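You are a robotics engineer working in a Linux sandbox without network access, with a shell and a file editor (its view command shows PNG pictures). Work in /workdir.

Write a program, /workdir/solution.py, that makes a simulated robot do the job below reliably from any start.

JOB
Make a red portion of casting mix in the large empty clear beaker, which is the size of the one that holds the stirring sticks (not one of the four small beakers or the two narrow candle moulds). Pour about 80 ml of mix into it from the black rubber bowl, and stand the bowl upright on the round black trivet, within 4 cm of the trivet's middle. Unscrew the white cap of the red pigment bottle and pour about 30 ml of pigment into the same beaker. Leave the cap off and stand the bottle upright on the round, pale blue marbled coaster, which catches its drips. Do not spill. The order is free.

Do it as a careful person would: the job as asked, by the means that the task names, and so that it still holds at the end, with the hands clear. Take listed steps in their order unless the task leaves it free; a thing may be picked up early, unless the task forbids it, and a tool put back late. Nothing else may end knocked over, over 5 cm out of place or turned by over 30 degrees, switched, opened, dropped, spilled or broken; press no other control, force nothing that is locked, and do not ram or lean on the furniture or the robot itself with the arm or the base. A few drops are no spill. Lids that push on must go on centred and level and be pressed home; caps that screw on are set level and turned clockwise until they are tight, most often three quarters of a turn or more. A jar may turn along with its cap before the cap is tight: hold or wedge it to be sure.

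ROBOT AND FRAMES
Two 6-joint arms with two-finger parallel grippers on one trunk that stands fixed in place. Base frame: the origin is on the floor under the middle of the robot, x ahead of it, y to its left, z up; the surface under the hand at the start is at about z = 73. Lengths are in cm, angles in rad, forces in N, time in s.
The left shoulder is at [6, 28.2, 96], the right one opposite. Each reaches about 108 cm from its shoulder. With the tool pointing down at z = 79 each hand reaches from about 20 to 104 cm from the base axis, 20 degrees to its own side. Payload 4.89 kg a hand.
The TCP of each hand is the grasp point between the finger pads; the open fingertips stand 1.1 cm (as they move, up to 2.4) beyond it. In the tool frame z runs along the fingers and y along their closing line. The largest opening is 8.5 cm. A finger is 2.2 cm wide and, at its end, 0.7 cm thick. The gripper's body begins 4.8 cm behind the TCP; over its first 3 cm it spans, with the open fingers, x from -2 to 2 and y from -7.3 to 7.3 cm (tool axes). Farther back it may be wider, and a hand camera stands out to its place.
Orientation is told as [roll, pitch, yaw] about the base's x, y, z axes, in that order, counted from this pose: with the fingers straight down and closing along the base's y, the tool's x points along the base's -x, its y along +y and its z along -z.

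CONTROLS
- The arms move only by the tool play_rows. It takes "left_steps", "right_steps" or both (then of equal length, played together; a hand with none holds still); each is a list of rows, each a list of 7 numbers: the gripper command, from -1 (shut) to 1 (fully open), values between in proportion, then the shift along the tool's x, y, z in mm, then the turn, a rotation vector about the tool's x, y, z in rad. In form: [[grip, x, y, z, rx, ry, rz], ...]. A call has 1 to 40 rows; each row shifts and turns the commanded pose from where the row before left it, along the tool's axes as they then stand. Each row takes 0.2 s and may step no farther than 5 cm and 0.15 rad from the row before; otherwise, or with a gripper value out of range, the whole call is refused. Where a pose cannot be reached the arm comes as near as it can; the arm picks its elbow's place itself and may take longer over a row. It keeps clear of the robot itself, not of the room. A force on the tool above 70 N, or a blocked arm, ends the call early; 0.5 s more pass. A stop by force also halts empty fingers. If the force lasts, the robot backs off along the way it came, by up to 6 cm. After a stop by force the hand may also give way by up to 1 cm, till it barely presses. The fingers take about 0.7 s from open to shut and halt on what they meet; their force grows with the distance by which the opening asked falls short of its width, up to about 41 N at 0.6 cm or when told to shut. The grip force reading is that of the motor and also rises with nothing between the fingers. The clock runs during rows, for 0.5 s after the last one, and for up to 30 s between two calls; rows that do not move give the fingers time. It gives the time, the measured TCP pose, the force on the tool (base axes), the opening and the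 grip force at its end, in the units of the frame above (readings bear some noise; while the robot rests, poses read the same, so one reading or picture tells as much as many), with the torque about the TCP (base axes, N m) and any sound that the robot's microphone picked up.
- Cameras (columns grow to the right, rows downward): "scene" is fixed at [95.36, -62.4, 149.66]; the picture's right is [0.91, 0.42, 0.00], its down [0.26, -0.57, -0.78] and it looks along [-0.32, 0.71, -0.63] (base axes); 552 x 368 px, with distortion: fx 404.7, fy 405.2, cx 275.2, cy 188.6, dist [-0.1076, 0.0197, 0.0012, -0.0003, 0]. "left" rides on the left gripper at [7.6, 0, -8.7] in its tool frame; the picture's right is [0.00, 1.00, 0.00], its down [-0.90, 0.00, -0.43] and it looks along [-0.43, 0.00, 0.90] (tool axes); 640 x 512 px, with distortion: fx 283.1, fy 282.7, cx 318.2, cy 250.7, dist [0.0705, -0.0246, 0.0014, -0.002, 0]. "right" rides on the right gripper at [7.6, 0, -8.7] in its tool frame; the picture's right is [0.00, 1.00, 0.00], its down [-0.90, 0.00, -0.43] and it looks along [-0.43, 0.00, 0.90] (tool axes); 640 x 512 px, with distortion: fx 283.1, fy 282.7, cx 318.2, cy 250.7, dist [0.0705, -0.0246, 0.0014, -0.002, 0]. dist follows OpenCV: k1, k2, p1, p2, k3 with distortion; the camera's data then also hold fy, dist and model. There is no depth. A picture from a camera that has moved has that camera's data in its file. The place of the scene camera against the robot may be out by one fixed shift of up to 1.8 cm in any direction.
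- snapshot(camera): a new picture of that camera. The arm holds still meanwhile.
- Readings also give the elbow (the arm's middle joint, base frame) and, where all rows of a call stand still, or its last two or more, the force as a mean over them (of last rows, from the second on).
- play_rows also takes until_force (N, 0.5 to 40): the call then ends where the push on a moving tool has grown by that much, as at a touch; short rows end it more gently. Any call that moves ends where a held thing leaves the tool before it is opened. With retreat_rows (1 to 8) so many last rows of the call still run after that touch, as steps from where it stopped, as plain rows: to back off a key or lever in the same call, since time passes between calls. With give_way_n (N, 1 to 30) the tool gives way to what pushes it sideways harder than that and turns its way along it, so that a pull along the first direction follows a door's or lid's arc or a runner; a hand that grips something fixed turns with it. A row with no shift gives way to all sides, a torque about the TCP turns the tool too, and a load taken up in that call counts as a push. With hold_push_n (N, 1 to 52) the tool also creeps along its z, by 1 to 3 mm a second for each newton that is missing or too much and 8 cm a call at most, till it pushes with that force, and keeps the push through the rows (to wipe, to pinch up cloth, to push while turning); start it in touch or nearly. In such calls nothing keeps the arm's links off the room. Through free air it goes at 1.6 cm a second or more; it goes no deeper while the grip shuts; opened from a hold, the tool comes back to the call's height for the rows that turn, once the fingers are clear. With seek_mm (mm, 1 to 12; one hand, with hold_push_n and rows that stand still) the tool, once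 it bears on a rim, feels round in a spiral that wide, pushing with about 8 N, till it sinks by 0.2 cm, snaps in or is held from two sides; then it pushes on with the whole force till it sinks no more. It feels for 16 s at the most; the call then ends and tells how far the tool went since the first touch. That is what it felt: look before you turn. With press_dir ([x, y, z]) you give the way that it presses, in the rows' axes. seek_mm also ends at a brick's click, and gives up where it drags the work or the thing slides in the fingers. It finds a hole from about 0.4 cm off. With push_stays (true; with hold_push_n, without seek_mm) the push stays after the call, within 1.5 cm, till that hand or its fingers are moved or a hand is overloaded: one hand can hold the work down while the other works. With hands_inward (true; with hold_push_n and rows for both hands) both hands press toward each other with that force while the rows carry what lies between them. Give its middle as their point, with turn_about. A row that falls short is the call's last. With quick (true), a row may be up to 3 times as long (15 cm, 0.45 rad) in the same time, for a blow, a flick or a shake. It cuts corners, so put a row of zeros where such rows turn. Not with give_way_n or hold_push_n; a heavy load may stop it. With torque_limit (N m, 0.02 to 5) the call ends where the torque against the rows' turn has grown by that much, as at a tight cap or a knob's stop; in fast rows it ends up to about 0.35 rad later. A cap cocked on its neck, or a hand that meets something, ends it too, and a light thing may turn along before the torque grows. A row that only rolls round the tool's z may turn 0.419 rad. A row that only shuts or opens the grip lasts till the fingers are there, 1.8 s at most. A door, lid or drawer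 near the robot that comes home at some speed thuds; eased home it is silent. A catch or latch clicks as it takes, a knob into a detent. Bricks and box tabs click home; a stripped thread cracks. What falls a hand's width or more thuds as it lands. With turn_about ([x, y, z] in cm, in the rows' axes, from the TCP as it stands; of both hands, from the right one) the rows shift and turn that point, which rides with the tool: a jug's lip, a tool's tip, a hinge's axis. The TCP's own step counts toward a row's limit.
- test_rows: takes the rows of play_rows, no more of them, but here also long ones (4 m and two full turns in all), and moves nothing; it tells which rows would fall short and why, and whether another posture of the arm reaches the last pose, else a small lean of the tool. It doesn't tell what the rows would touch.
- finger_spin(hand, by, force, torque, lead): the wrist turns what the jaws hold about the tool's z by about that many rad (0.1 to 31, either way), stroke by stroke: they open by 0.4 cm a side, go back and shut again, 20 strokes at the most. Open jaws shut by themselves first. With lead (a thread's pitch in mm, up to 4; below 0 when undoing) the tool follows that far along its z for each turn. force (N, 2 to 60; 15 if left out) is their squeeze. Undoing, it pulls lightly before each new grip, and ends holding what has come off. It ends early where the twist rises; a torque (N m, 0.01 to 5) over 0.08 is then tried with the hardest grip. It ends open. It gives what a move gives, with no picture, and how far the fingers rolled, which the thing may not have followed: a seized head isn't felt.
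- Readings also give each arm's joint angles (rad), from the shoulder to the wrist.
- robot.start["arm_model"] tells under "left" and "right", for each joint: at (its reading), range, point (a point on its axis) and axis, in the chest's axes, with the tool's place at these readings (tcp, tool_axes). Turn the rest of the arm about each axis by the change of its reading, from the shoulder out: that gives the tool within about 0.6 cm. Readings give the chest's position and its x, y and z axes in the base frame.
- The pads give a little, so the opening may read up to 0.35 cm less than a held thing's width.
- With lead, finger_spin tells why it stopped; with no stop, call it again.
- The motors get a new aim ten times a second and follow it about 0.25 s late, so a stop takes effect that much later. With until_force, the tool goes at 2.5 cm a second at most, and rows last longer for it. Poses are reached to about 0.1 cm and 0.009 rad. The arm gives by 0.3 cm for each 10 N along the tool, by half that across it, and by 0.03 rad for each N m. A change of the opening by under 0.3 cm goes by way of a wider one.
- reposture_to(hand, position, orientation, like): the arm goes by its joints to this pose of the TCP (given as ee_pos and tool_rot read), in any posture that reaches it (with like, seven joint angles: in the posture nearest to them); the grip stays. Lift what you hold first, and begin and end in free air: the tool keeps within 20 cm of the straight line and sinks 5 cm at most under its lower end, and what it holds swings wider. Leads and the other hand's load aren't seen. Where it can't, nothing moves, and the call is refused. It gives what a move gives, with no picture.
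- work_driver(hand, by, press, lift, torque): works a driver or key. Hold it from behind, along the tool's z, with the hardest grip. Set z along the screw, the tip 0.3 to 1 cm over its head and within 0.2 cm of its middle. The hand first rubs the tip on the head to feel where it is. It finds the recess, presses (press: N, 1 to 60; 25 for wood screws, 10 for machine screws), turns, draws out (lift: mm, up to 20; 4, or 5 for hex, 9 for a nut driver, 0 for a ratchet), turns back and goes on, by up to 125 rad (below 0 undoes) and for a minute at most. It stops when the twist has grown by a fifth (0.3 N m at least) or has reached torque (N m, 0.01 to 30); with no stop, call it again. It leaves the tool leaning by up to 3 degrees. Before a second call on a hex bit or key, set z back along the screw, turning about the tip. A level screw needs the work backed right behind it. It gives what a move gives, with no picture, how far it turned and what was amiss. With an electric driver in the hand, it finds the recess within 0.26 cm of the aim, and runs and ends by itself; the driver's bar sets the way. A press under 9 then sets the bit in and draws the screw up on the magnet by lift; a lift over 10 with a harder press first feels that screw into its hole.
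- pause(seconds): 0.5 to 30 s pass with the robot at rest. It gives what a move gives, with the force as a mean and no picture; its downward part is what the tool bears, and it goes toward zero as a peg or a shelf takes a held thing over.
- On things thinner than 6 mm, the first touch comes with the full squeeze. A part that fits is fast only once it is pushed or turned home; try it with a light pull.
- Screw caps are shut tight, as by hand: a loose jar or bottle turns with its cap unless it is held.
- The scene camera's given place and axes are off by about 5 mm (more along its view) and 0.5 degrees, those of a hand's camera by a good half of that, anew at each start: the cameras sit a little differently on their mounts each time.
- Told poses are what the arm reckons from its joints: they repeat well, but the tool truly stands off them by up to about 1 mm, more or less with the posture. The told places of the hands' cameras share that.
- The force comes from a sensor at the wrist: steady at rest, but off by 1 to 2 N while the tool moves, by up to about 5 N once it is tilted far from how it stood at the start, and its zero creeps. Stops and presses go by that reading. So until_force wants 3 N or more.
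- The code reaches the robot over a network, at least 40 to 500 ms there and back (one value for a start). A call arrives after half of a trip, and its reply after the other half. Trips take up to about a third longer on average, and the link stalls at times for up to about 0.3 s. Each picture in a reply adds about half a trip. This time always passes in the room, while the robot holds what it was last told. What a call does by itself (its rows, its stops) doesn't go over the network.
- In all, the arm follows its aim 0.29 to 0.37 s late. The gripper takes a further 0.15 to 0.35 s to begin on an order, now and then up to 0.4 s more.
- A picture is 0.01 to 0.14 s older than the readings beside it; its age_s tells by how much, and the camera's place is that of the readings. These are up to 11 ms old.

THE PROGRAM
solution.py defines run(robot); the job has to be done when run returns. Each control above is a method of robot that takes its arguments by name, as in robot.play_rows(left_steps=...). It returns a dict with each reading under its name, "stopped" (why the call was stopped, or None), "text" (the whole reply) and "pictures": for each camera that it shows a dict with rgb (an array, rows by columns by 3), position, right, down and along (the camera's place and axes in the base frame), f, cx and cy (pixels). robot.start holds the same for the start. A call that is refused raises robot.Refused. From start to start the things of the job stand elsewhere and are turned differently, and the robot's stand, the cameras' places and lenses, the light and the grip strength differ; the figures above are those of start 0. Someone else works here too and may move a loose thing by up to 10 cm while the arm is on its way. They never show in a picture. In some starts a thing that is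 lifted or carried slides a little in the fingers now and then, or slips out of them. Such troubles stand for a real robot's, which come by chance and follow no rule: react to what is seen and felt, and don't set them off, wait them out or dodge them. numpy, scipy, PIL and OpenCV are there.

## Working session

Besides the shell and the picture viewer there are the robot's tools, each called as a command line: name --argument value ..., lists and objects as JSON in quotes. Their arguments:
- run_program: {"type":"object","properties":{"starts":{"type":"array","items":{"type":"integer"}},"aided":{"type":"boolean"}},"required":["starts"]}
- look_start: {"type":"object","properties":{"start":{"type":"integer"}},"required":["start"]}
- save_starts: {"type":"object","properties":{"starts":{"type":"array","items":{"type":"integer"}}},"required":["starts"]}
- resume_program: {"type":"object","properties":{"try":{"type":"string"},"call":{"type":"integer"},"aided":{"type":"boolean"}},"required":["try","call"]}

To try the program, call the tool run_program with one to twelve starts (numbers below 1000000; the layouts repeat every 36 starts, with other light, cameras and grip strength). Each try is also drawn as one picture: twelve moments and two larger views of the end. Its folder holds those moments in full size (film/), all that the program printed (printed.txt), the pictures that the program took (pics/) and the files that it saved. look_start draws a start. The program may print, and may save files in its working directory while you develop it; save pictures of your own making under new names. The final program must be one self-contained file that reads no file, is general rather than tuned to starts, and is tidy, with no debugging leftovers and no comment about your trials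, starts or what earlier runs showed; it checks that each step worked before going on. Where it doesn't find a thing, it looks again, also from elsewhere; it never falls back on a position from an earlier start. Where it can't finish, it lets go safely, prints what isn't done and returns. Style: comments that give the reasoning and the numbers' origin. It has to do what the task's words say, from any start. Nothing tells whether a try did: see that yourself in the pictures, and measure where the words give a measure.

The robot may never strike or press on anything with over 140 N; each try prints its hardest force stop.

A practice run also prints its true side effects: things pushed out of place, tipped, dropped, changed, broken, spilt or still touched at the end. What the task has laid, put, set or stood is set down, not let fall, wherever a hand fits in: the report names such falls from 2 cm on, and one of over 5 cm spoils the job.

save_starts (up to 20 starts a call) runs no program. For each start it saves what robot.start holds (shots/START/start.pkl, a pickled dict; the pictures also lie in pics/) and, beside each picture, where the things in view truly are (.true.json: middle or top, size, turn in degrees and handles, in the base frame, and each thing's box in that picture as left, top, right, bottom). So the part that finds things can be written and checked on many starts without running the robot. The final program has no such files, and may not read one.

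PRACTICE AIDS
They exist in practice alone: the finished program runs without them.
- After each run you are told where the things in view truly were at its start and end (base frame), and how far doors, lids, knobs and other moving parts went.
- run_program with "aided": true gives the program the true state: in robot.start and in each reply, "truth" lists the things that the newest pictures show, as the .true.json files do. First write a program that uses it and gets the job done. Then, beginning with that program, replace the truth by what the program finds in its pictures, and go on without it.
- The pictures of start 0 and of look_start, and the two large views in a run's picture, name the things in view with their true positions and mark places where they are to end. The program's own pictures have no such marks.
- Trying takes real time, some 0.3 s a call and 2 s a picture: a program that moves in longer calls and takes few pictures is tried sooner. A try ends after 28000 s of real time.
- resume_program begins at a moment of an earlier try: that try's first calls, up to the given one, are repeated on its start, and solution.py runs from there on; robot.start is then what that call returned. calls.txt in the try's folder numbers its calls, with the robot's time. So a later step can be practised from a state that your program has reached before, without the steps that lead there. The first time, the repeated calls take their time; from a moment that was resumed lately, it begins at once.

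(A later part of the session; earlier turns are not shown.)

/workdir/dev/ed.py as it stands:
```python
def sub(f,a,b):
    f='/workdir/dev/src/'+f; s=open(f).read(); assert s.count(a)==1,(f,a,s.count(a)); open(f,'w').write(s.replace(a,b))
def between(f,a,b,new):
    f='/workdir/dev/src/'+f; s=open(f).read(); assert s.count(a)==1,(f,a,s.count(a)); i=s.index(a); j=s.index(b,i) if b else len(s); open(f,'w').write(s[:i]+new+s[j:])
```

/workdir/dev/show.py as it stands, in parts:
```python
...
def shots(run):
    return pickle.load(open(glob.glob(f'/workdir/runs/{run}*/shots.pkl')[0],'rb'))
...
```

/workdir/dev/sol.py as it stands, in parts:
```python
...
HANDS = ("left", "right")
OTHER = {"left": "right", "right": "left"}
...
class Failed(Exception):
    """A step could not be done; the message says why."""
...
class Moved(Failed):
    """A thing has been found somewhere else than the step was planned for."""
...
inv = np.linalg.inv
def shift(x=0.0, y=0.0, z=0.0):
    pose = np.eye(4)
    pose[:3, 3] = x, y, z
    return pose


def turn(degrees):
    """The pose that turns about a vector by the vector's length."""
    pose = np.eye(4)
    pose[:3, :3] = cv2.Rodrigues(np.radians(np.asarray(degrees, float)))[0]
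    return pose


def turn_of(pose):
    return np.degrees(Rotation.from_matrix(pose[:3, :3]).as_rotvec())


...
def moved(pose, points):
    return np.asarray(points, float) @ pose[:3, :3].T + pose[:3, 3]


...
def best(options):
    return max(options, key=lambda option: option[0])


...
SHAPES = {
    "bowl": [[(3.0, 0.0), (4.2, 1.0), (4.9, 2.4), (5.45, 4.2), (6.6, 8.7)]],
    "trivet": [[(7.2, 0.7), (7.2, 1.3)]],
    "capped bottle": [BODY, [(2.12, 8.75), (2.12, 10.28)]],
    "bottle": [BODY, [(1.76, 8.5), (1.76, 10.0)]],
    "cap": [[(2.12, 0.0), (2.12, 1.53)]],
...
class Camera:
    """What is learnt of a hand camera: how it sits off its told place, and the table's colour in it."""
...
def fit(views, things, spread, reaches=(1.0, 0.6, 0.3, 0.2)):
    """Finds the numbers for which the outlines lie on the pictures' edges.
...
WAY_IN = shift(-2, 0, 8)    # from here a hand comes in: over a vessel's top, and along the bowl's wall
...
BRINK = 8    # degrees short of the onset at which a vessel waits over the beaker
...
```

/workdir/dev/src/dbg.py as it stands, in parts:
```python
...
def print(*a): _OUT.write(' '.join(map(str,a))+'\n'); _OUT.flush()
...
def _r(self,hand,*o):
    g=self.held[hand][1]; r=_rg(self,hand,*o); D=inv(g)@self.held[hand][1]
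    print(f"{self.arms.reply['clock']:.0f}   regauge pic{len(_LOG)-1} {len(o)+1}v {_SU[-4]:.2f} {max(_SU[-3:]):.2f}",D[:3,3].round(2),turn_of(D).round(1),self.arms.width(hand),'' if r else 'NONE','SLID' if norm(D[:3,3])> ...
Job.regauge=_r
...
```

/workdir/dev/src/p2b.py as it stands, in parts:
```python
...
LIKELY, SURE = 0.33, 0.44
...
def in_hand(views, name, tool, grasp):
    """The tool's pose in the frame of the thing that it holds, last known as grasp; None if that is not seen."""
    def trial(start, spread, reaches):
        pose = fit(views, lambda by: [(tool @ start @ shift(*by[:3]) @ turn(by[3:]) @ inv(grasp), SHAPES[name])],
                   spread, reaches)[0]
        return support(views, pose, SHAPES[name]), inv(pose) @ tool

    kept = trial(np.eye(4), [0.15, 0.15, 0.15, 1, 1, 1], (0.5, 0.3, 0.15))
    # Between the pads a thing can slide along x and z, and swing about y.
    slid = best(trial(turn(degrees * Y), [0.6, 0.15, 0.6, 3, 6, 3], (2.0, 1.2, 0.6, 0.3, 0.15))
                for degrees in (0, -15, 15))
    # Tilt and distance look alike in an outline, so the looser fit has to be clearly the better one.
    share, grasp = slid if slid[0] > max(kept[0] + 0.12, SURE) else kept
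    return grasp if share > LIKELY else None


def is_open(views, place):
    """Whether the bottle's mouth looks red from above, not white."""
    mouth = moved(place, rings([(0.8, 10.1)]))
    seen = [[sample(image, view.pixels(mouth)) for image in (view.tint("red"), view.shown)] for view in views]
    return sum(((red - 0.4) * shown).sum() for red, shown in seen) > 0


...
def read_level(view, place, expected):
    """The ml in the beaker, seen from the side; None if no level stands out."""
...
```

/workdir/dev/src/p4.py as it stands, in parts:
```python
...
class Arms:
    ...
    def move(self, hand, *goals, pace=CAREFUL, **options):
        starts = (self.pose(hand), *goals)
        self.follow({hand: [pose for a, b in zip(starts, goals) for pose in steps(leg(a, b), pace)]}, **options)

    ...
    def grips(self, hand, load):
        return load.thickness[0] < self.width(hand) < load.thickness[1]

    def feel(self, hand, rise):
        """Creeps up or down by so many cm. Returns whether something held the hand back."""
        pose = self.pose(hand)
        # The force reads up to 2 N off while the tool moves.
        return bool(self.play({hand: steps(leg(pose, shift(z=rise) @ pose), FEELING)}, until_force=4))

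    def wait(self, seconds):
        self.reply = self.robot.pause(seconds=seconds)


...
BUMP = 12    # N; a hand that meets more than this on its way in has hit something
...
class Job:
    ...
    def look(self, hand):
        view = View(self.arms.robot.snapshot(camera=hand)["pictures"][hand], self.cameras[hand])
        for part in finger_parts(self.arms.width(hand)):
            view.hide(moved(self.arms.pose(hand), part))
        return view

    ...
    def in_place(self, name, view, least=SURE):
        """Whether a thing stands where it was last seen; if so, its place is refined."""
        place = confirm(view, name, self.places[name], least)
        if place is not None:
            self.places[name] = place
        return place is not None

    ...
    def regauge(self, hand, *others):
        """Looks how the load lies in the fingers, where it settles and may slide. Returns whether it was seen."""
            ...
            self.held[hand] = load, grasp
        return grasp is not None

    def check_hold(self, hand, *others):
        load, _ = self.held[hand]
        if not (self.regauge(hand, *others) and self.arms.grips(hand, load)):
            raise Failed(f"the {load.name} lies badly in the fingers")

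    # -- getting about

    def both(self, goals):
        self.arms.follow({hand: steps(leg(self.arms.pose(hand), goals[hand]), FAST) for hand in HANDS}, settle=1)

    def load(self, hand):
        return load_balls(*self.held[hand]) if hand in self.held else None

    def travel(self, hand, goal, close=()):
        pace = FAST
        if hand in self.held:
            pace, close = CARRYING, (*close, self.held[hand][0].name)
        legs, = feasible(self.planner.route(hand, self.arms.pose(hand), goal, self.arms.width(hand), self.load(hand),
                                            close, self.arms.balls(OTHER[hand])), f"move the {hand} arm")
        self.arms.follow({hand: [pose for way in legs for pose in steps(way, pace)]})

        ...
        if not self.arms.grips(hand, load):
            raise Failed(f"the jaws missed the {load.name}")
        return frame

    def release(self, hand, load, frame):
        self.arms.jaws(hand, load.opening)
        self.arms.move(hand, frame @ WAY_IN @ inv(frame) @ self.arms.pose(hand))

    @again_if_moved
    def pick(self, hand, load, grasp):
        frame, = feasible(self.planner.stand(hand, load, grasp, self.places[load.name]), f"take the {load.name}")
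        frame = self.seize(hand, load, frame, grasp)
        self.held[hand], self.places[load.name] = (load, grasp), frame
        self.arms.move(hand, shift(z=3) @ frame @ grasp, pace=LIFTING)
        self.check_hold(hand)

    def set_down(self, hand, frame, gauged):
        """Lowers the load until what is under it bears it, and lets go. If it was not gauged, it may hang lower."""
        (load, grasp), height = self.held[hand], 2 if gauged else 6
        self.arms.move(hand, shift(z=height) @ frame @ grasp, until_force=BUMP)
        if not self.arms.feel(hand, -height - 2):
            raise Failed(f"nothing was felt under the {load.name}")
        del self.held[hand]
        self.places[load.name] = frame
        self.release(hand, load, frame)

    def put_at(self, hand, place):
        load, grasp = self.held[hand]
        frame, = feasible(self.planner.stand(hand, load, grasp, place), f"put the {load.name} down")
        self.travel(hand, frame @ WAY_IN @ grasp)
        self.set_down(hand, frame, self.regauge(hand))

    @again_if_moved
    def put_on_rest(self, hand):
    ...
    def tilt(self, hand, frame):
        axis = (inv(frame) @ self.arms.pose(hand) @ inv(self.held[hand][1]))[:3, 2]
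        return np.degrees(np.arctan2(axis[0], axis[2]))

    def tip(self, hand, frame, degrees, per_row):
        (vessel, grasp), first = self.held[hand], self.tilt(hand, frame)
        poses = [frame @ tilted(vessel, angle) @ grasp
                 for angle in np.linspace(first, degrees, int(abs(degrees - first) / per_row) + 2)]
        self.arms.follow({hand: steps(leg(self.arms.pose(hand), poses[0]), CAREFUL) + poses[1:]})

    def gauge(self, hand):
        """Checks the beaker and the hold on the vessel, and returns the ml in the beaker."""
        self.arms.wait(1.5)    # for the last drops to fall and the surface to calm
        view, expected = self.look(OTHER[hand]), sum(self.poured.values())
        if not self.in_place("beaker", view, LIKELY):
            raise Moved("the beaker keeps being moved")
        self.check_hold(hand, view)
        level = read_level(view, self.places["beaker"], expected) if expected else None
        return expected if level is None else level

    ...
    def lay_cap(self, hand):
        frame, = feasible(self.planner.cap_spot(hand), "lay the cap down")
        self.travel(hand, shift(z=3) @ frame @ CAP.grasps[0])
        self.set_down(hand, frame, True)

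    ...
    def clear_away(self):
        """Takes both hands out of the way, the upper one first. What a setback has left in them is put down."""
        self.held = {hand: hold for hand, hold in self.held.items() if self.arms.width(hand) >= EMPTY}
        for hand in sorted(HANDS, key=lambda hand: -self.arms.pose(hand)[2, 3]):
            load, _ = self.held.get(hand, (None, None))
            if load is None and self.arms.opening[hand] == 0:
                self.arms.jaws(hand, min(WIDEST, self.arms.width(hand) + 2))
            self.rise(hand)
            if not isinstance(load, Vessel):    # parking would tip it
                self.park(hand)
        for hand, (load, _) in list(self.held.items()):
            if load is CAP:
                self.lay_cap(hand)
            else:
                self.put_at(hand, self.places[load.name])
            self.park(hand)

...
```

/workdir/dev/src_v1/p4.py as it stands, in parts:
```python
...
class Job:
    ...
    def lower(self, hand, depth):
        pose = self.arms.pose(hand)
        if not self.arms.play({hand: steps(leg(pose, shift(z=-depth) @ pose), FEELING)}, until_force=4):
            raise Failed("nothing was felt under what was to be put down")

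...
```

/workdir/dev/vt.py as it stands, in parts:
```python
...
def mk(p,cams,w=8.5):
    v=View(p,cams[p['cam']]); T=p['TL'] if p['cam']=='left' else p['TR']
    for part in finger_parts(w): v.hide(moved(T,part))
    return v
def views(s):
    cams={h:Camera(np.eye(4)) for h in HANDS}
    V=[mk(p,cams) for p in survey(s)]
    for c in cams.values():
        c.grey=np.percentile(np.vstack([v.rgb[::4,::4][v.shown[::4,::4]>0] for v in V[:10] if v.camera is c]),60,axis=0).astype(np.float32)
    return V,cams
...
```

```bash
cd /workdir/dev; export OMP_NUM_THREADS=1; cat > e.py <<'EOF'
from ed import *
between('p2b.py','''    def trial(start, spread, reaches):''','''def is_open''','''    def trial(swing, sag, spread, reaches):
        start = turn(swing * Y) @ inv(grasp) @ shift(z=-sag)
        pose = fit(views, lambda by: [(tool @ shift(*by[:3]) @ turn(by[3:]) @ start, SHAPES[name])], spread, reaches)[0]
        return support(views, pose, SHAPES[name]), inv(pose) @ tool

    kept = trial(0, 0, [0.15, 0.15, 0.15, 1, 1, 1], (0.5, 0.3, 0.15))
    # Between the pads a thing can slide along x and z, and swing about y.
    slid = best(trial(swing, sag, [0.6, 0.15, 0.6, 3, 6, 3], (2.0, 1.2, 0.6, 0.3, 0.15))
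                for swing, sag in ((0, 0), (-15, 0), (15, 0), (0, 1.3), (0, 2.6)))
    # Tilt and distance look alike in an outline, so the looser fit has to be clearly the better one.
    share, grasp = slid if slid[0] > kept[0] + 0.12 else kept
    return grasp if share > SURE else None


''')
between('p4.py','''    def check_hold(self''','''    # -- getting about''','''    def check_hold(self, hand, *others):
        seen, (load, grasp) = self.regauge(hand, *others), self.held[hand]
        # The pads overlap what they hold by some 2.5 cm; with half of that gone, it had better be taken anew.
        if not (seen and self.arms.grips(hand, load) and grasp[2, 3] < load.grasps[0][2, 3] + 1.3):
            raise Failed(f"the {load.name} lies badly in the fingers")

''')
between('p4.py','''    def set_down(self''','''        if not self.arms.feel(hand, -height''','''    def set_down(self, hand, frame, sure=False):
        """Lowers the load until what is under it bears it, and lets go. Unless its hold is sure, it may hang lower."""
        (load, grasp), height = self.held[hand], 2 if sure else 6
        self.arms.move(hand, shift(z=height) @ frame @ grasp, until_force=BUMP)
''')
sub('p4.py','''        self.travel(hand, frame @ WAY_IN @ grasp)
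        self.set_down(hand, frame, self.regauge(hand))
''','''        self.travel(hand, frame @ WAY_IN @ grasp)
        self.regauge(hand)
        self.set_down(hand, frame)
''')
sub('p4.py','self.set_down(hand, frame, self.regauge(hand))','self.set_down(hand, frame, sure=self.regauge(hand))')
sub('p4.py','self.set_down(hand, frame, True)','self.set_down(hand, frame, sure=True)')
sub('p4.py','''        self.held = {hand: hold for''','''        self.arms.wait(1)    # for jaws that have lost their load to shut
        self.held = {hand: hold for''')
sub('dbg.py','{_SU[-4]:.2f} {max(_SU[-3:]):.2f}','{_SU[-6]:.2f} {max(_SU[-5:]):.2f}')
EOF
python3 e.py && ./build.sh; awk 'length>120{print FILENAME": "FNR}' src/p*.py
cat > t38.py <<'EOF'
from vt import *
_s=support; SU=[]
def support(*a): SU.append(_s(*a)); return SU[-1]
for r in sys.argv[1:]:
    S=shots(r); cams={h:Camera(*S[-1]['mount'][h]) for h in HANDS}
    for k,p in enumerate(S):
        if p['tag'].endswith('regauge'):
            vs=[mk(q,cams,q['w'][q['cam']]) for q in [p]+([S[k-1]] if S[k-1]['tag'].endswith('/gauge') else [])]
            h=p['cam']; T=p['TL'] if h=='left' else p['TR']; n,g=p['held'][h]; t=time.time(); g2=in_hand(vs,n,T,g); t=time.time()-t
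            if SU[-6]<.5 or max(SU[-5:])>SU[-6]+.11:
                e=''
                if p['truth'] and g2 is not None:
                    tt=p['truth']; tt=tt['things'] if isinstance(tt,dict) else tt; x=[x for x in tt if x['name']==('rubber mixing bowl' if n=='bowl' else 'pigment bottle')][0]
                    e=(moved(T@inv(g2),[0,0,4.4 if n=='bowl' else 5])-x['centre']).round(1)
                print(r[-8:],k,n,len(vs),np.round(SU[-6:],2),None if g2 is None else ((g2-g)[:3,3].round(1).tolist(),turn_of(inv(g)@g2).round().tolist()),e,'%.1fs'%t)
EOF
python3 t38.py 018_start3 018_start6 018_start9 > o1.txt & python3 t38.py $(cd ../runs; ls -d 014* 017*) > o2.txt; wait; cat o1.txt o2.txt
```

```text
Traceback (most recent call last):
  File "/workdir/dev/t38.py", line 10, in <module>
    if SU[-6]<.5 or max(SU[-5:])>SU[-6]+.11:
       ~~^^^^
IndexError: list index out of range
Traceback (most recent call last):
  File "/workdir/dev/t38.py", line 10, in <module>
    if SU[-6]<.5 or max(SU[-5:])>SU[-6]+.11:
       ~~^^^^
IndexError: list index out of range
```

```bash
cd /workdir/dev; export OMP_NUM_THREADS=1; sed -i 's/^for r in sys.argv/import vt; vt.support=support\nfor r in sys.argv/' t38.py
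python3 t38.py 018_start3 018_start6 018_start9 > o1.txt & python3 t38.py $(cd ../runs; ls -d 014* 017*) > o2.txt; wait; cat o1.txt o2.txt
```

```text
8_start3 16 bowl 1 [0.1  0.28 0.39 0.24 0.74 0.64] ([-0.5, -0.1, 1.7], [5.0, -0.0, 0.0]) [0.2 0.  0.1] 0.1s
8_start3 17 bowl 1 [0.12 0.2  0.3  0.14 0.76 0.67] ([-0.5, -0.1, 1.7], [4.0, -0.0, 0.0]) [ 0.2 -0.   0.1] 0.1s
8_start3 80 bottle 1 [0.39 0.39 0.35 0.43 0.34 0.48] None  0.2s
8_start3 106 bottle 2 [0.49 0.62 0.65 0.48 0.53 0.21] ([-0.1, 0.1, 0.1], [1.0, 4.0, -1.0]) [ 0.  -0.1  0.1] 0.2s
8_start6 16 bowl 1 [0.16 0.23 0.44 0.3  0.79 0.68] ([-0.6, -0.1, 1.9], [5.0, 0.0, 0.0]) [0.  0.3 0.1] 0.1s
8_start6 17 bowl 1 [0.07 0.3  0.32 0.28 0.76 0.71] ([-0.6, -0.1, 2.0], [4.0, 0.0, 0.0]) [0.  0.2 0. ] 0.1s
8_start6 99 bottle 1 [0.34 0.37 0.19 0.4  0.48 0.4 ] ([-0.6, -0.2, 2.4], [2.0, 8.0, -2.0]) [0.9 0.1 0.7] 0.1s
8_start6 102 bottle 1 [0.36 0.42 0.39 0.46 0.38 0.73] ([-0.1, -0.1, 2.8], [0.0, 2.0, 1.0]) [ 0.1 -0.1  0.1] 0.1s
8_start6 104 bottle 2 [0.3  0.37 0.27 0.27 0.36 0.65] ([-0.1, -0.0, 2.8], [-0.0, 1.0, 0.0]) [-0.  -0.1  0.2] 0.2s
8_start6 105 bottle 1 [0.38 0.47 0.14 0.43 0.61 0.81] ([-0.3, -0.0, 2.8], [-0.0, -0.0, -0.0]) [0.  0.1 0.1] 0.1s
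8_start6 106 bottle 1 [0.4  0.48 0.16 0.48 0.55 0.77] ([-0.2, -0.1, 2.8], [-0.0, -2.0, 0.0]) [0.  0.1 0.1] 0.1s
8_start6 107 bottle 1 [0.42 0.47 0.23 0.47 0.57 0.77] ([-0.2, 0.0, 2.8], [0.0, -1.0, 1.0]) [0.  0.1 0.1] 0.1s
8_start6 108 bottle 1 [0.38 0.29 0.11 0.36 0.59 0.79] ([-0.2, -0.1, 2.8], [1.0, -2.0, 1.0]) [0.  0.2 0.1] 0.1s
8_start6 109 bottle 1 [0.37 0.43 0.25 0.38 0.41 0.74] ([-0.2, 0.0, 2.8], [-0.0, -3.0, 0.0]) [0.  0.1 0.1] 0.1s
8_start6 110 bottle 1 [0.37 0.37 0.21 0.42 0.62 0.79] ([-0.1, -0.0, 2.8], [-0.0, -3.0, 0.0]) [-0.   0.1  0.1] 0.1s
8_start6 111 bottle 1 [0.31 0.37 0.22 0.44 0.6  0.76] ([-0.3, 0.0, 2.7], [0.0, -3.0, 0.0]) [0.  0.1 0.2] 0.1s
8_start9 16 bowl 1 [0.41 0.77 0.39 0.26 0.77 0.71] ([-0.4, -0.2, 1.4], [2.0, 0.0, 0.0]) [0.2 0.1 0.2] 0.2s
8_start9 28 bowl 1 [0.64 0.8  0.8  0.79 0.79 0.68] ([-0.4, 0.1, 0.5], [1.0, 1.0, 0.0]) [ 0.1 -0.3  0.1] 0.1s
8_start9 82 bottle 1 [0.39 0.45 0.37 0.5  0.48 0.78] ([-0.0, -0.1, 3.3], [0.0, 0.0, -0.0]) [-0.1  0.   0.2] 0.1s
8_start9 83 bottle 1 [0.24 0.28 0.29 0.39 0.28 0.48] ([0.1, 0.0, 3.4], [-0.0, 1.0, 0.0]) [-0.1 -0.   3.1] 0.1s
8_start9 100 bottle 1 [0.5  0.71 0.69 0.76 0.71 0.4 ] ([-0.2, -0.2, -0.4], [-0.0, -7.0, 0.0]) [-0.   0.2  0.2] 0.1s
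start124 26 bowl 1 [0.29 0.75 0.75 0.73 0.72 0.23] ([-0.2, 0.0, 0.7], [0.0, 0.0, 0.0])  0.1s
start124 57 bottle 2 [0.5  0.51 0.46 0.48 0.47 0.26] ([-0.0, 0.1, -0.1], [0.0, 0.0, -0.0])  0.3s
start125 53 bottle 1 [0.36 0.7  0.7  0.68 0.67 0.34] ([0.6, -0.2, 0.7], [-1.0, 10.0, 2.0])  0.2s
start125 55 bottle 2 [0.48 0.65 0.49 0.62 0.61 0.33] ([-0.2, 0.1, 0.2], [0.0, -1.0, -0.0])  0.3s
start125 62 bottle 1 [0.56 0.7  0.8  0.68 0.74 0.35] ([-0.2, 0.0, 0.6], [0.0, 7.0, -0.0])  0.1s
start130 57 bottle 2 [0.5  0.5  0.47 0.53 0.56 0.3 ] ([0.0, -0.0, -0.0], [-0.0, -0.0, 0.0])  0.2s
start140 22 bowl 1 [0.35 0.73 0.35 0.71 0.73 0.26] ([-0.1, 0.0, 0.2], [1.0, 0.0, 0.0])  0.1s
start147 67 bottle 2 [0.5  0.53 0.54 0.46 0.51 0.3 ] ([-0.1, 0.0, -0.0], [-0.0, 0.0, 0.0])  0.2s
start147 71 bottle 2 [0.48 0.48 0.51 0.46 0.53 0.24] ([0.0, -0.0, 0.0], [-0.0, -0.0, 0.0])  0.2s
start172 74 bottle 1 [0.2  0.61 0.6  0.59 0.6  0.57] ([0.2, 0.1, 0.6], [0.0, 13.0, -1.0])  0.1s
```

```bash
cd /workdir/dev; export OMP_NUM_THREADS=1; cat > e.py <<'EOF'
from ed import *
between('p2b.py','''        return support(views, pose, SHAPES[name]), inv(pose) @ tool
''','''def is_open''','''        return support(views, pose, SHAPES[name]), pose

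    kept = trial(0, 0, [0.15, 0.15, 0.15, 1, 1, 1], (0.5, 0.3, 0.15))
    # Between the pads a thing can slide along x and z, and swing about y.
    slid = best(trial(swing, sag, [0.6, 0.15, 0.6, 3, 6, 3], (2.0, 1.2, 0.6, 0.3, 0.15))
                for swing, sag in ((0, 0), (-15, 0), (15, 0), (0, 1.3), (0, 2.6)))
    # Tilt and distance look alike in an outline, so the looser fit has to be clearly the better one.
    _, pose = slid if slid[0] > max(kept[0] + 0.12, SURE) else kept
    return inv(pose) @ tool if support(views[:1], pose, SHAPES[name]) > SURE else None


''')
sub('p2b.py','''    """The tool's pose in the frame of the thing that it holds, last known as grasp; None if that is not seen."""''',
'''    """The tool's pose in the frame of the thing that it holds, last known as grasp.

    None if the first view, which is the hand's own, does not bear it out."""''')
between('p4.py','''    def gauge(self, hand):''','''    @again_if_moved
    def pour''','''    def gauge(self, watcher):
        """Checks that the beaker is still there. Returns the view of it, and the ml in it."""
        self.arms.wait(1.5)    # for the last drops to fall and the surface to calm
        view, expected = self.look(watcher), sum(self.poured.values())
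        if not self.in_place("beaker", view, LIKELY):
            raise Moved("the beaker keeps being moved")
        level = read_level(view, self.places["beaker"], expected) if expected else None
        return view, expected if level is None else level

    def measure_out(self, hand, frame):
        """Tips the vessel in a few dips, each a little farther, and has the other hand read the level between."""
        vessel, _ = self.held[hand]
        name, brink, rate = vessel.name, vessel.onset - BRINK, vessel.ml_per_degree
        self.tip(hand, frame, brink, 3.0)
        view, level = self.gauge(OTHER[hand])
        self.check_hold(hand, view)
        # Until something has run, the tilt is known to 3 degrees only. So the first dip stops 4 degrees
        # short of the portion, and the next ones feel their way by 1.5 degrees.
        degrees, running = vessel.onset + min(self.poured[name] / rate, vessel.portion / rate - 4 - 1.5), False
        for _ in range(10):
            lacking = (vessel.portion - self.poured[name]) / rate
            if lacking < 0.5:    # the arm is no finer than that
                print(f"Poured {self.poured[name]:.0f} ml from the {name}.")
                self.measured_out.add(name)
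                return
            farther = lacking if running else max(lacking - 4, 1.5)
            degrees += farther
            before, booked = level, self.poured[name]
            self.poured[name] += farther * rate    # this stands if the level cannot be read
            self.tip(hand, frame, degrees, 0.7)
            self.arms.wait(2.5)    # by then the stream has stopped
            self.tip(hand, frame, brink, 2.0)
            view, level = self.gauge(OTHER[hand])
            self.poured[name], running = booked + level - before, running or level - before > 4
            # If it has swung back in the fingers, the level may fall short for that; once made up for is enough.
            believed = self.tilt(hand, frame)
            self.check_hold(hand, view)
            degrees -= max(0, believed - self.tilt(hand, frame))
        raise Failed(f"too little runs out of the {name}")

''')
sub('dbg.py','{_SU[-6]:.2f} {max(_SU[-5:]):.2f}','{_SU[-7]:.2f} {_SU[-1]:.2f}')
EOF
python3 e.py && ./build.sh; awk 'length>120{print FILENAME": "FNR}' src/p*.py
sed -i 's/if SU\[-6\]<.5 or max(SU\[-5:\])>SU\[-6\]+.11/if SU[-1]<.57/; s/np.round(SU\[-6:\],2)/np.round(SU[-7:],2)/' t38.py
python3 t38.py $(cd ../runs; ls -d 012* 014*) > o1.txt & python3 t38.py $(cd ../runs; ls -d 017*) > o2.txt; wait; cat o1.txt o2.txt | cut -c1-70
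```

```text
_start49 21 bowl 2 [0.62 0.62 0.63 0.61 0.62 0.29 0.54] ([-0.0, 0.0, -
_start65 15 bowl 1 [0.57 0.56 0.56 0.58 0.52 0.25 0.57] ([0.0, -0.1, 0
start163 45 capped bottle 1 [0.53 0.48 0.46 0.53 0.35 0.28 0.53] ([0.1
```

```bash
cd /workdir/dev; ls; cat build.sh; wc -l src/*.py; ls /workdir/runs | tail -20
```

```text
base0.py
build.sh
cal.pkl
cam.py
data.py
e.py
ed.py
exp
guardB.pkl
ks.py
ks1.txt
ks2.txt
lay.py
m.png
m0.png
m12.png
m2.png
m24.png
mc.py
mc1.txt
mc2.txt
mkexp.py
mont.py
o1.txt
o2.txt
pt.py
rep.py
s2.py
show.py
sol.py
src
src_v1
summ.py
t1.py
t10.py
t11.py
t12.py
t13.py
t14.py
t15.py
t16.py
t17.py
t18.py
t19.py
t2.py
t20.py
t21.py
t22.py
t23.py
t24.py
t25.py
t26.py
t27.py
t28.py
t29.py
t3.py
t30.py
t31.py
t32.py
t33.py
t34.py
t35.py
t36.py
t37.py
t38.py
t4.py
t5.py
t6.py
t7.py
t8.py
t9.py
v1.py
vt.py
#!/bin/sh
cd /workdir/dev/src; cat p1.py p2.py p2b.py p3.py p4.py > ../sol.py
if [ "$1" = final ]; then cp ../sol.py /workdir/solution.py; else cat ../sol.py dbg.py > /workdir/solution.py; fi
python3 -c "import sys; sys.dont_write_bytecode=True; sys.path.insert(0,'/workdir'); import solution"
   78 src/dbg.py
   93 src/p1.py
  231 src/p2.py
  143 src/p2b.py
  324 src/p3.py
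  504 src/p4.py
 1373 total
014_start134
014_start140
015_start131
016_start0
016_start1
017_start147
017_start150
017_start153
017_start154
017_start155
017_start156
017_start158
017_start163
017_start167
017_start169
017_start171
017_start172
018_start3
018_start6
018_start9
```

```bash
cd /workdir/dev; cat src/p1.py
```

```text
"""Makes a red portion of casting mix: 80 ml from the bowl and 30 ml of pigment go into the large beaker.

The job goes in rounds. Each round looks the bench over with both hand cameras and does the next step that is
left: pour from the bowl and stand it on the trivet; unscrew the cap; pour from the bottle and stand it on the
coaster. While one hand pours, the other reads the beaker's level. A step that goes wrong puts back what it
holds, and the next round takes it up from what is then seen.

Lengths are in cm, angles in degrees (those of the joints in rad). A pose is a 4 x 4 matrix; a thing's frame has
its origin in the middle of its foot and z up its axis.
"""

import contextlib
import functools
import itertools
from dataclasses import dataclass, replace

import cv2
import numpy as np
from scipy import ndimage
from scipy.spatial.distance import cdist
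from scipy.spatial.transform import Rotation

HANDS = ("left", "right")
OTHER = {"left": "right", "right": "left"}
SIDE = {"left": 1, "right": -1}
TABLE = 73.0    # height of the work surface, from the task
WIDEST = 8.5    # largest opening of the jaws
EMPTY = 0.1     # jaws that shut farther hold nothing; on the bowl's wall they read 0.3 to 0.5
CAMERA = (7.6, 0, -8.7)    # a hand camera's place in the tool frame


class Failed(Exception):
    """A step could not be done; the message says why."""


class Blocked(Failed):
    """There is no room for a move, so it was not begun."""


class Moved(Failed):
    """A thing has been found somewhere else than the step was planned for."""


# ---------------------------------------------------------------- geometry

X, Y, Z = np.eye(3)
FINGERS_DOWN = np.diag([-1.0, 1, -1, 1])
inv = np.linalg.inv


def shift(x=0.0, y=0.0, z=0.0):
    pose = np.eye(4)
    pose[:3, 3] = x, y, z
    return pose


def turn(degrees):
    """The pose that turns about a vector by the vector's length."""
    pose = np.eye(4)
    pose[:3, :3] = cv2.Rodrigues(np.radians(np.asarray(degrees, float)))[0]
    return pose


def turn_of(pose):
    return np.degrees(Rotation.from_matrix(pose[:3, :3]).as_rotvec())


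def pitched(degrees):
    """The tool pointing along x and so far below level, its camera under it."""
    return turn((degrees - 90) * Y) @ FINGERS_DOWN


def moved(pose, points):
    return np.asarray(points, float) @ pose[:3, :3].T + pose[:3, 3]


def norm(vectors):
    return np.linalg.norm(vectors, axis=-1)


def apart(pose, other):
    """The distance between two places, seen from above."""
    return norm((pose - other)[:2, 3])


def best(options):
    return max(options, key=lambda option: option[0])


def rings(profile, count=72):
    """Points on the circles (radius, height) about the z axis."""
    angle = np.linspace(0, 2 * np.pi, count, endpoint=False)
    return np.vstack([np.c_[r * np.cos(angle), r * np.sin(angle), np.full(count, h)] for r, h in profile])
```

```bash
cd /workdir/dev; cat src/p2.py src/p2b.py
```

```text
# -------------------------------------------------------------- the things

# Every thing is round, so its shape is one or more convex parts, each a list of
# circles (radius, height over its foot), measured in close pictures.
BODY = [(3.05, 0.0), (3.35, 0.4), (3.38, 6.25), (3.15, 6.8), (1.95, 7.95)]
SHAPES = {
    "bowl": [[(3.0, 0.0), (4.2, 1.0), (4.9, 2.4), (5.45, 4.2), (6.6, 8.7)]],
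    "trivet": [[(7.2, 0.7), (7.2, 1.3)]],
    "capped bottle": [BODY, [(2.12, 8.75), (2.12, 10.28)]],
    "bottle": [BODY, [(1.76, 8.5), (1.76, 10.0)]],
    "cap": [[(2.12, 0.0), (2.12, 1.53)]],
    "coaster": [[(4.3, 0.1), (4.3, 0.95)]],
    "beaker": [[(3.0, 0.05), (3.13, 0.3), (3.64, 9.6)], [(3.77, 9.72)]],
    "scale": [[(8.5, 0.0), (8.5, 2.9)]],    # the circle round its square pan
}


# ------------------------------------------------------------------ seeing

def ramp(value, low, high):
    return np.clip((value - low) / (high - low), 0, 1)


def finger_parts(width):
    """Corners of the gripper's parts that its own camera sees (tool frame)."""
    y, tip = width / 2, 2.4 - 1.3 * (width / WIDEST) ** 3
    pad = [(1.1, y, tip), (1.1, y + 0.8, tip), (1.1, y, tip - 3.9), (1.1, y + 1.6, tip - 3.9)]
    links = [(1.4, y, tip - 3.9), (1.4, y + 2.6, tip - 4.1), (1.9, 0.6, -7.5), (1.4, 7.3, -7.2)]
    palm = [(1.4, 0, -4.8), (1.4, 1.9, -4.8), (3.7, 0, -7.5), (3.7, 3.7, -7.5)]
    return [np.array([(a * x, side * y, z) for x, y, z in part for a in (1, -1)])
            for part in (pad, links, palm) for side in (1, -1)]


class View:
    """A hand camera's picture without its distortion, and what is hidden in it."""

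    def __init__(self, picture, camera):
        self.camera = camera
        self.lens = np.array([[picture["f"], 0, picture["cx"]],
                              [0, picture.get("fy", picture["f"]), picture["cy"]], [0, 0, 1]])
        self.told = np.eye(4)
        self.told[:3] = np.column_stack([picture[key] for key in ("right", "down", "along", "position")])
        rgb = np.asarray(picture["rgb"], np.uint8)
        distortion = np.array(picture.get("dist", [0] * 5), float)
        self.rgb = cv2.GaussianBlur(cv2.undistort(rgb.astype(np.float32), self.lens, distortion), (0, 0), 0.7)
        frame = cv2.undistort(np.ones(rgb.shape[:2], np.uint8), self.lens, distortion)
        self.shown = cv2.erode(frame, np.ones((7, 7)), borderValue=0)
        # On a log scale an edge is as strong in the shade as in the light.
        self.log = np.log(self.rgb + 20)
        self.tints = {}

    def matrix(self):
        return self.lens @ inv(self.told @ self.camera.mount)[:3]

    def pixels(self, points):
        spots = moved(self.matrix(), points)
        return spots[..., :2] / np.maximum(spots[..., 2:], 0.3)

    def hide(self, points, margin=10):
        """Marks what lies behind a convex body as unseen."""
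        if moved(self.matrix(), points)[:, 2].max() > 1:
            hull = cv2.convexHull(self.pixels(points).astype(np.int32))
            cv2.fillConvexPoly(self.shown, hull, 0)
            cv2.polylines(self.shown, [hull], True, 0, 2 * margin)

    def tint(self, name):
        """How well each pixel has this look, from 0 to 1, judged against the table's colour."""
        if not self.tints:
            red, green, blue = cv2.split(self.rgb / self.camera.grey)
            top, low = np.maximum.reduce([red, green, blue]), np.minimum.reduce([red, green, blue])
            colour = (top - low) / (top + 0.1)
            pale = ramp(top, 0.4, 0.6) * ramp(colour, 0.45, 0.3)
            # Marbling is pale blue and pale yellow side by side.
            hue = (blue - red) / (top + 0.1) * cv2.erode(pale, np.ones((3, 3)))
            mottle = np.abs(hue - cv2.GaussianBlur(hue, (0, 0), 4))
            self.tints = {
                "dark": ramp(top, 0.7, 0.45) * ramp(colour, 0.45, 0.3),
                "pale": pale,
                "strong": 1 - pale,
                "green": ramp((green - red) / (top + 0.1), 0.15, 0.3),
                "red": ramp((red - green) / (top + 0.1), 0.3, 0.45) * ramp((green - blue) / (top + 0.1), 0.3, 0.15),
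                "marbled": ramp(cv2.blur(mottle, (7, 7)), 0.012, 0.04) * pale,
            }
        return self.tints[name]


def sample(image, pixels):
    flat = pixels.reshape(-1, pixels.shape[-2], 2).astype(np.float32)
    return cv2.remap(image, flat, None, cv2.INTER_LINEAR).reshape(pixels.shape[:-1] + image.shape[2:])


@dataclass
class Camera:
    """What is learnt of a hand camera: how it sits off its told place, and the table's colour in it."""
    mount: np.ndarray
    grey: np.ndarray = None


class Chart:
    """Several views laid over a level grid. Only what truly is at a height coincides there."""

    def __init__(self, views, low, high, step=0.25):
        self.views, self.low, self.step = views, np.array(low, float), step
        self.size = tuple(((np.array(high) - low) / step).astype(int))
        self.places = self.low + step * np.moveaxis(np.indices(self.size), 0, -1)

    def lay(self, view, image, z):
        cells = np.array([[0, self.step, self.low[0]], [self.step, 0, self.low[1]], [0, 0, z], [0, 0, 1]])
        return cv2.warpPerspective(image, view.matrix() @ cells, self.size[::-1],
                                   flags=cv2.INTER_LINEAR | cv2.WARP_INVERSE_MAP)

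    def shown(self, view, z):
        depth = view.matrix()[2]
        ahead = depth[0] * self.places[:, :1, 0] + depth[2] * z + depth[3] > 3 - depth[1] * self.places[:1, :, 1]
        return self.lay(view, view.shown, z) * ahead

    def cue(self, look, radius, z):
        """For each place, how much of the circle round it has this look, or is an edge."""
        span = np.arange(-int(radius / self.step) - 3, int(radius / self.step) + 4) * self.step
        offset = span[:, None] + 1j * span
        circle = np.exp(-0.5 * ((abs(offset) - radius) / (0.7 * self.step)) ** 2)
        circle /= circle.sum()
        kernels = [circle * wave(2 * np.angle(offset)) for wave in (np.cos, np.sin)] if look == "edge" else [circle]
        totals, count = np.zeros((len(kernels), *self.size), np.float32), np.zeros(self.size, np.float32)
        for view in self.views:
            if look == "edge":
                # Doubling the angle drops an edge's sign and dividing drops its strength, down to that of
                # the grain: so a clear rim counts like a black one.
                flat = self.lay(view, view.log, z)
                dx, dy = (cv2.Sobel(flat, -1, *order, scale=1 / (8 * self.step)) for order in ((0, 1), (1, 0)))
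                xx, yy, xy = (cv2.transform(a * b, np.ones((1, 3))) for a, b in ((dx, dx), (dy, dy), (dx, dy)))
                values = np.array([xx - yy, 2 * xy]) / (xx + yy + 0.001)
            else:
                values = self.lay(view, view.tint(look), z)
            shown = self.shown(view, z)
            totals += values * shown
            count += shown
        # The extra count keeps a chance match in a single view's corner from winning.
        doubt = 0.1 + 0.12 * min(len(self.views), 10) * (look == "edge")
        return (sum(cv2.filter2D(total, -1, kernel) for total, kernel in zip(totals, kernels))
                / (cv2.filter2D(count, -1, circle) + doubt))

    def peaks(self, score, least, count=1):
        score, found = score.copy(), []
        while len(found) < count and score.max() > least:
            found.append((score.max(), self.places[np.unravel_index(score.argmax(), self.size)]))
            score[norm(self.places - found[-1][1]) < 5] = 0
        return found


def outline(view, pose, shape):
    """The curves that a thing shows in a view: its silhouette and its top circle, in its own frame."""
    curves, fronts = [], []
    for part in shape[::-1]:
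        points = rings(part)
        pixels = view.pixels(moved(pose, points)).astype(np.float32)
        hull = cv2.convexHull(pixels, returnPoints=False)[:, 0]
        loops = [points[hull]]
        if not fronts and len(part) > 1 and moved(inv(pose), view.told[:3, 3])[2] > part[-1][1] + 4:
            loops.append(rings(part[-1:]))
        for loop in loops:
            loop = np.vstack([loop, loop[:1]])
            length = np.r_[0, np.cumsum(norm(np.diff(view.pixels(moved(pose, loop)), axis=0)))]
            even = np.linspace(0, length[-1], int(np.clip(length[-1] / 2, 12, 300)), endpoint=False)
            curves.append((np.column_stack([np.interp(even, length, axis) for axis in loop.T]), list(fronts)))
        fronts.append(pixels[hull])
    return curves


def edges_near(view, pose, shape, reach):
    """For points of the outline, the strongest edge within reach (cm): (point, normal, pixel, strength)."""
    found = []
    for points, fronts in outline(view, pose, shape):
        pixels = view.pixels(moved(pose, points))
        tangent = np.roll(pixels, -1, 0) - np.roll(pixels, 1, 0)
        normal = tangent[:, ::-1] * [1, -1] / (norm(tangent)[:, None] + 1e-9)
        span = int(np.clip(reach * view.lens[0, 0] / norm(moved(pose, points) - view.told[:3, 3]).mean(), 2, 40)) + 1
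        steps = np.arange(-span - 1, span + 2)
        across = pixels[:, None] + steps[:, None] * normal[:, None]
        usable = sample(view.shown, across)[:, span - 2:span + 5].all(1)
        for front in fronts:
            usable &= [cv2.pointPolygonTest(front, tuple(pixel), True) < -2 for pixel in pixels]
        values = sample(view.log, across)
        # Averaging along the curve lifts a faint rim out of the grain and wipes out edges that cross it.
        slope = ndimage.uniform_filter1d(values[:, 2:] - values[:, :-2], 7, axis=0, mode="wrap")
        strength = norm(slope) * sample(view.shown, across)[:, 1:-1]
        best = 1 + (strength * np.exp(-(steps[1:-1] / span) ** 2))[:, 1:-1].argmax(1)
        before, at, after = (strength[np.arange(len(best)), best + k] for k in (-1, 0, 1))
        offset = best - span + 0.5 * (before - after) / (before - 2 * at + after - 1e-9)
        offset[(at <= before) | (at <= after) | (at < 0.012)] = 1000   # no edge: too far off to count
        found.append(np.c_[points, normal, pixels + offset[:, None] * normal][usable])
    return np.vstack(found)


def misses(view, pose, edges):
    return ((view.pixels(moved(pose, edges[:, :3])) - edges[:, 5:]) * edges[:, 3:5]).sum(1)


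def support(views, pose, shape):
    """The share of the outline along which the strongest edge nearby is the outline's own."""
    hits = np.concatenate([abs(misses(view, pose, edges_near(view, pose, shape, 0.8)))
                           < 0.4 + 0.1 * view.lens[0, 0] / norm(pose[:3, 3] - view.told[:3, 3]) for view in views])
    return hits.sum() / (len(hits) + 20)


def fit(views, things, spread, reaches=(1.0, 0.6, 0.3, 0.2)):
    """Finds the numbers for which the outlines lie on the pictures' edges.

    things(numbers) gives (pose, shape) pairs; spread is how far from 0 each number is expected.
    """
    spread = np.array(spread, float)
    scaled = np.zeros(len(spread))

    def all_misses(scaled):
        poses = [pose for pose, _ in things(scaled * spread)]
        return np.concatenate([misses(view, poses[k], edges) for view, k, edges in matches])

    for reach in reaches:
        matches = [(view, k, edges_near(view, pose, shape, reach))
                   for k, (pose, shape) in enumerate(things(scaled * spread)) for view in views]
        miss = all_misses(scaled)
        slopes = np.column_stack([all_misses(scaled + nudge) - miss for nudge in 0.01 * np.eye(len(spread))]) / 0.01
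        change = np.zeros(len(spread))
        for _ in range(8):
            # Cauchy weights shed edges of other things; about ten neighbours err alike, hence 0.1.
            weighted = slopes.T * 0.1 / (1 + ((miss + slopes @ change) / (0.4 + 3 * reach)) ** 2)
            change = -np.linalg.solve(weighted @ slopes + np.eye(len(spread)), weighted @ miss + scaled)
        scaled += change
    return [pose for pose, _ in things(scaled * spread)]


# What tells each thing from the rest: circles (look, radius, height) whose shares are multiplied.
CUES = {
    "bowl": [("edge", 6.6, 8.7), ("dark", 6.1, 8.7), ("pale", 2, 4.5), ("dark", 3, 0)],
    "trivet": [("edge", 7.2, 1.1), ("dark", 6.4, 1.3), ("dark", 3, 1.3), ("pale", 9, 0.5)],
    "capped bottle": [("edge", 2.1, 10.2), ("red", 2.8, 6.3), ("pale", 1.2, 10.2)],
    "bottle": [("edge", 3.3, 6.2), ("red", 2.8, 6.3), ("red", 1.0, 9.5)],
    "coaster": [("edge", 4.3, 0.8), ("marbled", 3.2, 1), ("marbled", 1.5, 1), ("pale", 6, 0.5)],
    "beaker": [("edge", 3.72, 9.7), ("edge", 3.05, 0.1), ("pale", 3, 8), ("pale", 3, 8)],
}
# What else stands on the bench: its cues, about half of the score that they reach, how many to look for,
# and the radius and height to keep off.
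CLUTTER = {
    "display": ([("dark", 4.5, 2.7), ("green", 1, 2.6)], 0.25, 1, 7.0, 3.0),
    "jug": ([("edge", 4.6, 13.9), ("edge", 4.6, 13.9), ("edge", 5.7, 0.1), ("dark", 3.5, 13.5)], 0.02, 1, 6.5, 14.0),
    "pail": ([("edge", 10.1, 0.1), ("edge", 11.4, 16.5), ("edge", 10.8, 10)], 0.008, 1, 13.0, 20.0),
    "sticks": ([("marbled", 2, 5), ("marbled", 2.5, 9), ("marbled", 3.2, 12.5)], 0.17, 3, 6.0, 14.5),
    "bottles": ([("edge", 2.1, 10.2), ("strong", 2.8, 6.3), ("pale", 1.2, 10.2)], 0.2, 3, 3.5, 10.3),
    "small beakers": ([("edge", 2.8, 7.2), ("edge", 2.3, 0.1), ("pale", 2, 5)], 0.05, 4, 3.2, 7.5),
    "moulds": ([("edge", 2.7, 10), ("edge", 2.8, 0.1), ("pale", 2, 5)], 0.07, 2, 3.4, 10.3),
}
# A true outline has a support of 0.4 to 0.9; a chance one has about 0.2, and seldom up to 0.4.
LIKELY, SURE = 0.33, 0.44
STILL = 1.2    # cm; a shift this small needs no new plan


def candidates(chart, name, foot, count):
    score = np.prod([np.maximum(chart.cue(look, r, foot + h), 0) for look, r, h in CUES[name]], axis=0)
    return [(value, shift(*place, foot)) for value, place in chart.peaks(score, 0.015, count)]


def settle(views, name, pose):
    """Moves an upright thing onto its outline in the views: (support, pose)."""
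    # Some play in height takes up what error is left in the camera's place; a low view would turn it into distance.
    fitted = fit(views, lambda by: [(shift(*by) @ pose, SHAPES[name])], [0.7, 0.7, 0.1], (0.7, 0.4, 0.25))[0]
    return support(views, fitted, SHAPES[name]), shift(*fitted[:2, 3], pose[2, 3])


def feet(name):
    """The heights at which a thing may stand: the bowl on the scale or the trivet, the bottle on the coaster."""
    return TABLE + np.array({"bowl": (2.9, 1.4, 0), "bottle": (0, 1.0)}.get(name, (0,)))


def search(chart, name):
    """The likeliest place of a thing on the chart, or None."""
    guesses = sorted((guess for foot in feet(name) for guess in candidates(chart, name, foot, 5)),
                     key=lambda guess: -guess[0])
    rated = [(score, *settle(chart.views, name, pose)) for score, pose in guesses[:5] if score > guesses[0][0] / 3]
    # A match far to one side, where only one hand reaches, is the less likely. So rated, the empty beaker,
    # the faintest thing, comes to about 0.01, and the other beakers and the moulds to 0.002 at most.
    return best([(score * share ** 3 / (1 + (pose[1, 3] / 50) ** 4), pose)
                 for score, share, pose in rated if share > LIKELY] + [(0.004, None)])[1]


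def confirm(view, name, last, least):
    """The exact place of a thing if it still stands at last, else None."""
    share, pose = settle([view], name, last)
    return pose if share > least and apart(pose, last) < STILL else None


def track(views, name, last):
    """The place of a thing that may have been moved by 10 cm since it stood at last, or None."""
    half = 12 + np.vstack(SHAPES[name])[:, 0].max()
    found = search(Chart(views, last[:2, 3] - half, last[:2, 3] + half), name)
    share, pose = best(settle(views, name, pose) for pose in (last, found) if pose is not None)
    return pose if share > LIKELY else None


def in_hand(views, name, tool, grasp):
    """The tool's pose in the frame of the thing that it holds, last known as grasp.

    None if the first view, which is the hand's own, does not bear it out."""
    def trial(swing, sag, spread, reaches):
        start = turn(swing * Y) @ inv(grasp) @ shift(z=-sag)
        pose = fit(views, lambda by: [(tool @ shift(*by[:3]) @ turn(by[3:]) @ start, SHAPES[name])], spread, reaches)[0]
        return support(views, pose, SHAPES[name]), pose

    kept = trial(0, 0, [0.15, 0.15, 0.15, 1, 1, 1], (0.5, 0.3, 0.15))
    # Between the pads a thing can slide along x and z, and swing about y.
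    slid = best(trial(swing, sag, [0.6, 0.15, 0.6, 3, 6, 3], (2.0, 1.2, 0.6, 0.3, 0.15))
                for swing, sag in ((0, 0), (-15, 0), (15, 0), (0, 1.3), (0, 2.6)))
    # Tilt and distance look alike in an outline, so the looser fit has to be clearly the better one.
    _, pose = slid if slid[0] > max(kept[0] + 0.12, SURE) else kept
    return inv(pose) @ tool if support(views[:1], pose, SHAPES[name]) > SURE else None


def is_open(views, place):
    """Whether the bottle's mouth looks red from above, not white."""
    mouth = moved(place, rings([(0.8, 10.1)]))
    seen = [[sample(image, view.pixels(mouth)) for image in (view.tint("red"), view.shown)] for view in views]
    return sum(((red - 0.4) * shown).sum() for red, shown in seen) > 0


def calibrate(chart, cameras):
    """Learns the table's colour in each camera, and the mounts with which all views agree on the plainest things."""
    for camera in cameras:
        seen = np.vstack([view.rgb[view.shown > 0][::16] for view in chart.views if view.camera is camera])
        camera.grey, camera.mount = np.percentile(seen, 60, axis=0).astype(np.float32), np.eye(4)
    marks = {name: pose for name in ("trivet", "bowl", "capped bottle", "coaster")
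             for _, pose in candidates(chart, name, feet(name)[0], 1)}

    def things(numbers):
        for camera, six in zip(cameras, numbers[:12].reshape(2, 6)):
            camera.mount = shift(*six[:3]) @ turn(six[3:])
        return [(shift(*by) @ marks[name], SHAPES[name]) for name, by in zip(marks, numbers[12:].reshape(-1, 2))]
    if marks:
        # The task gives the mounts' errors as about 0.3 cm and 0.3 degrees.
        fit(chart.views, things, [0.3] * 12 + [1] * 2 * len(marks), (1.5, 1.0, 0.6, 0.3, 0.2))


def find_clutter(chart):
    posts = []
    for cues, least, count, radius, height in CLUTTER.values():
        score = np.prod([np.maximum(chart.cue(look, r, TABLE + h), 0) for look, r, h in cues], axis=0)
        posts += [(*place, radius, TABLE + height) for _, place in chart.peaks(score, least, count)]
    return posts


# The heights of the beaker's printed marks, and the ml that they stand for.
MARKS = ([0.1, 1.75, 3.33, 4.83, 6.27], [0, 50, 100, 150, 200])


def read_level(view, place, expected):
    """The ml in the beaker, seen from the side; None if no level stands out."""
    pose = fit([view], lambda by: [(shift(*by) @ place, SHAPES["beaker"])], [0.15, 0.15, 0.2], (0.5, 0.3, 0.15))[0]
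    toward = view.told[:2, 3] - pose[:2, 3]
    heights = np.arange(-0.2, 7, 0.02)[:, None]
    radii = 3.0 + 0.055 * heights
    score = 1
    # The surface shows as two arcs, on the near wall and on the far one; marks and glints match one at the most.
    for side in (0, np.pi):
        angles = np.arctan2(toward[1], toward[0]) + side + np.linspace(-1, 1, 80)
        wall = np.dstack(np.broadcast_arrays(radii * np.cos(angles), radii * np.sin(angles), heights))
        colours = sample(view.log, view.pixels(moved(pose, wall))) @ np.array([[1, 1, 1], [1, 1, -2], [1, -1, 0]]).T
        step = np.median(ndimage.gaussian_filter(colours, (4, 3, 0), (1, 0, 0)), axis=1)
        score = score * norm(step / (np.median(abs(step), axis=0) + 5e-5))
    levels = np.interp(heights[:, 0], *MARKS)
    # The beaker's bottom shows as two such arcs too.
    likely = score * (abs(levels - expected) < 30)
    peak = likely.argmax()
    clear = likely[peak] > 2 * likely[abs(levels - levels[peak]) > 12].max()
    return levels[peak] if clear else None
```

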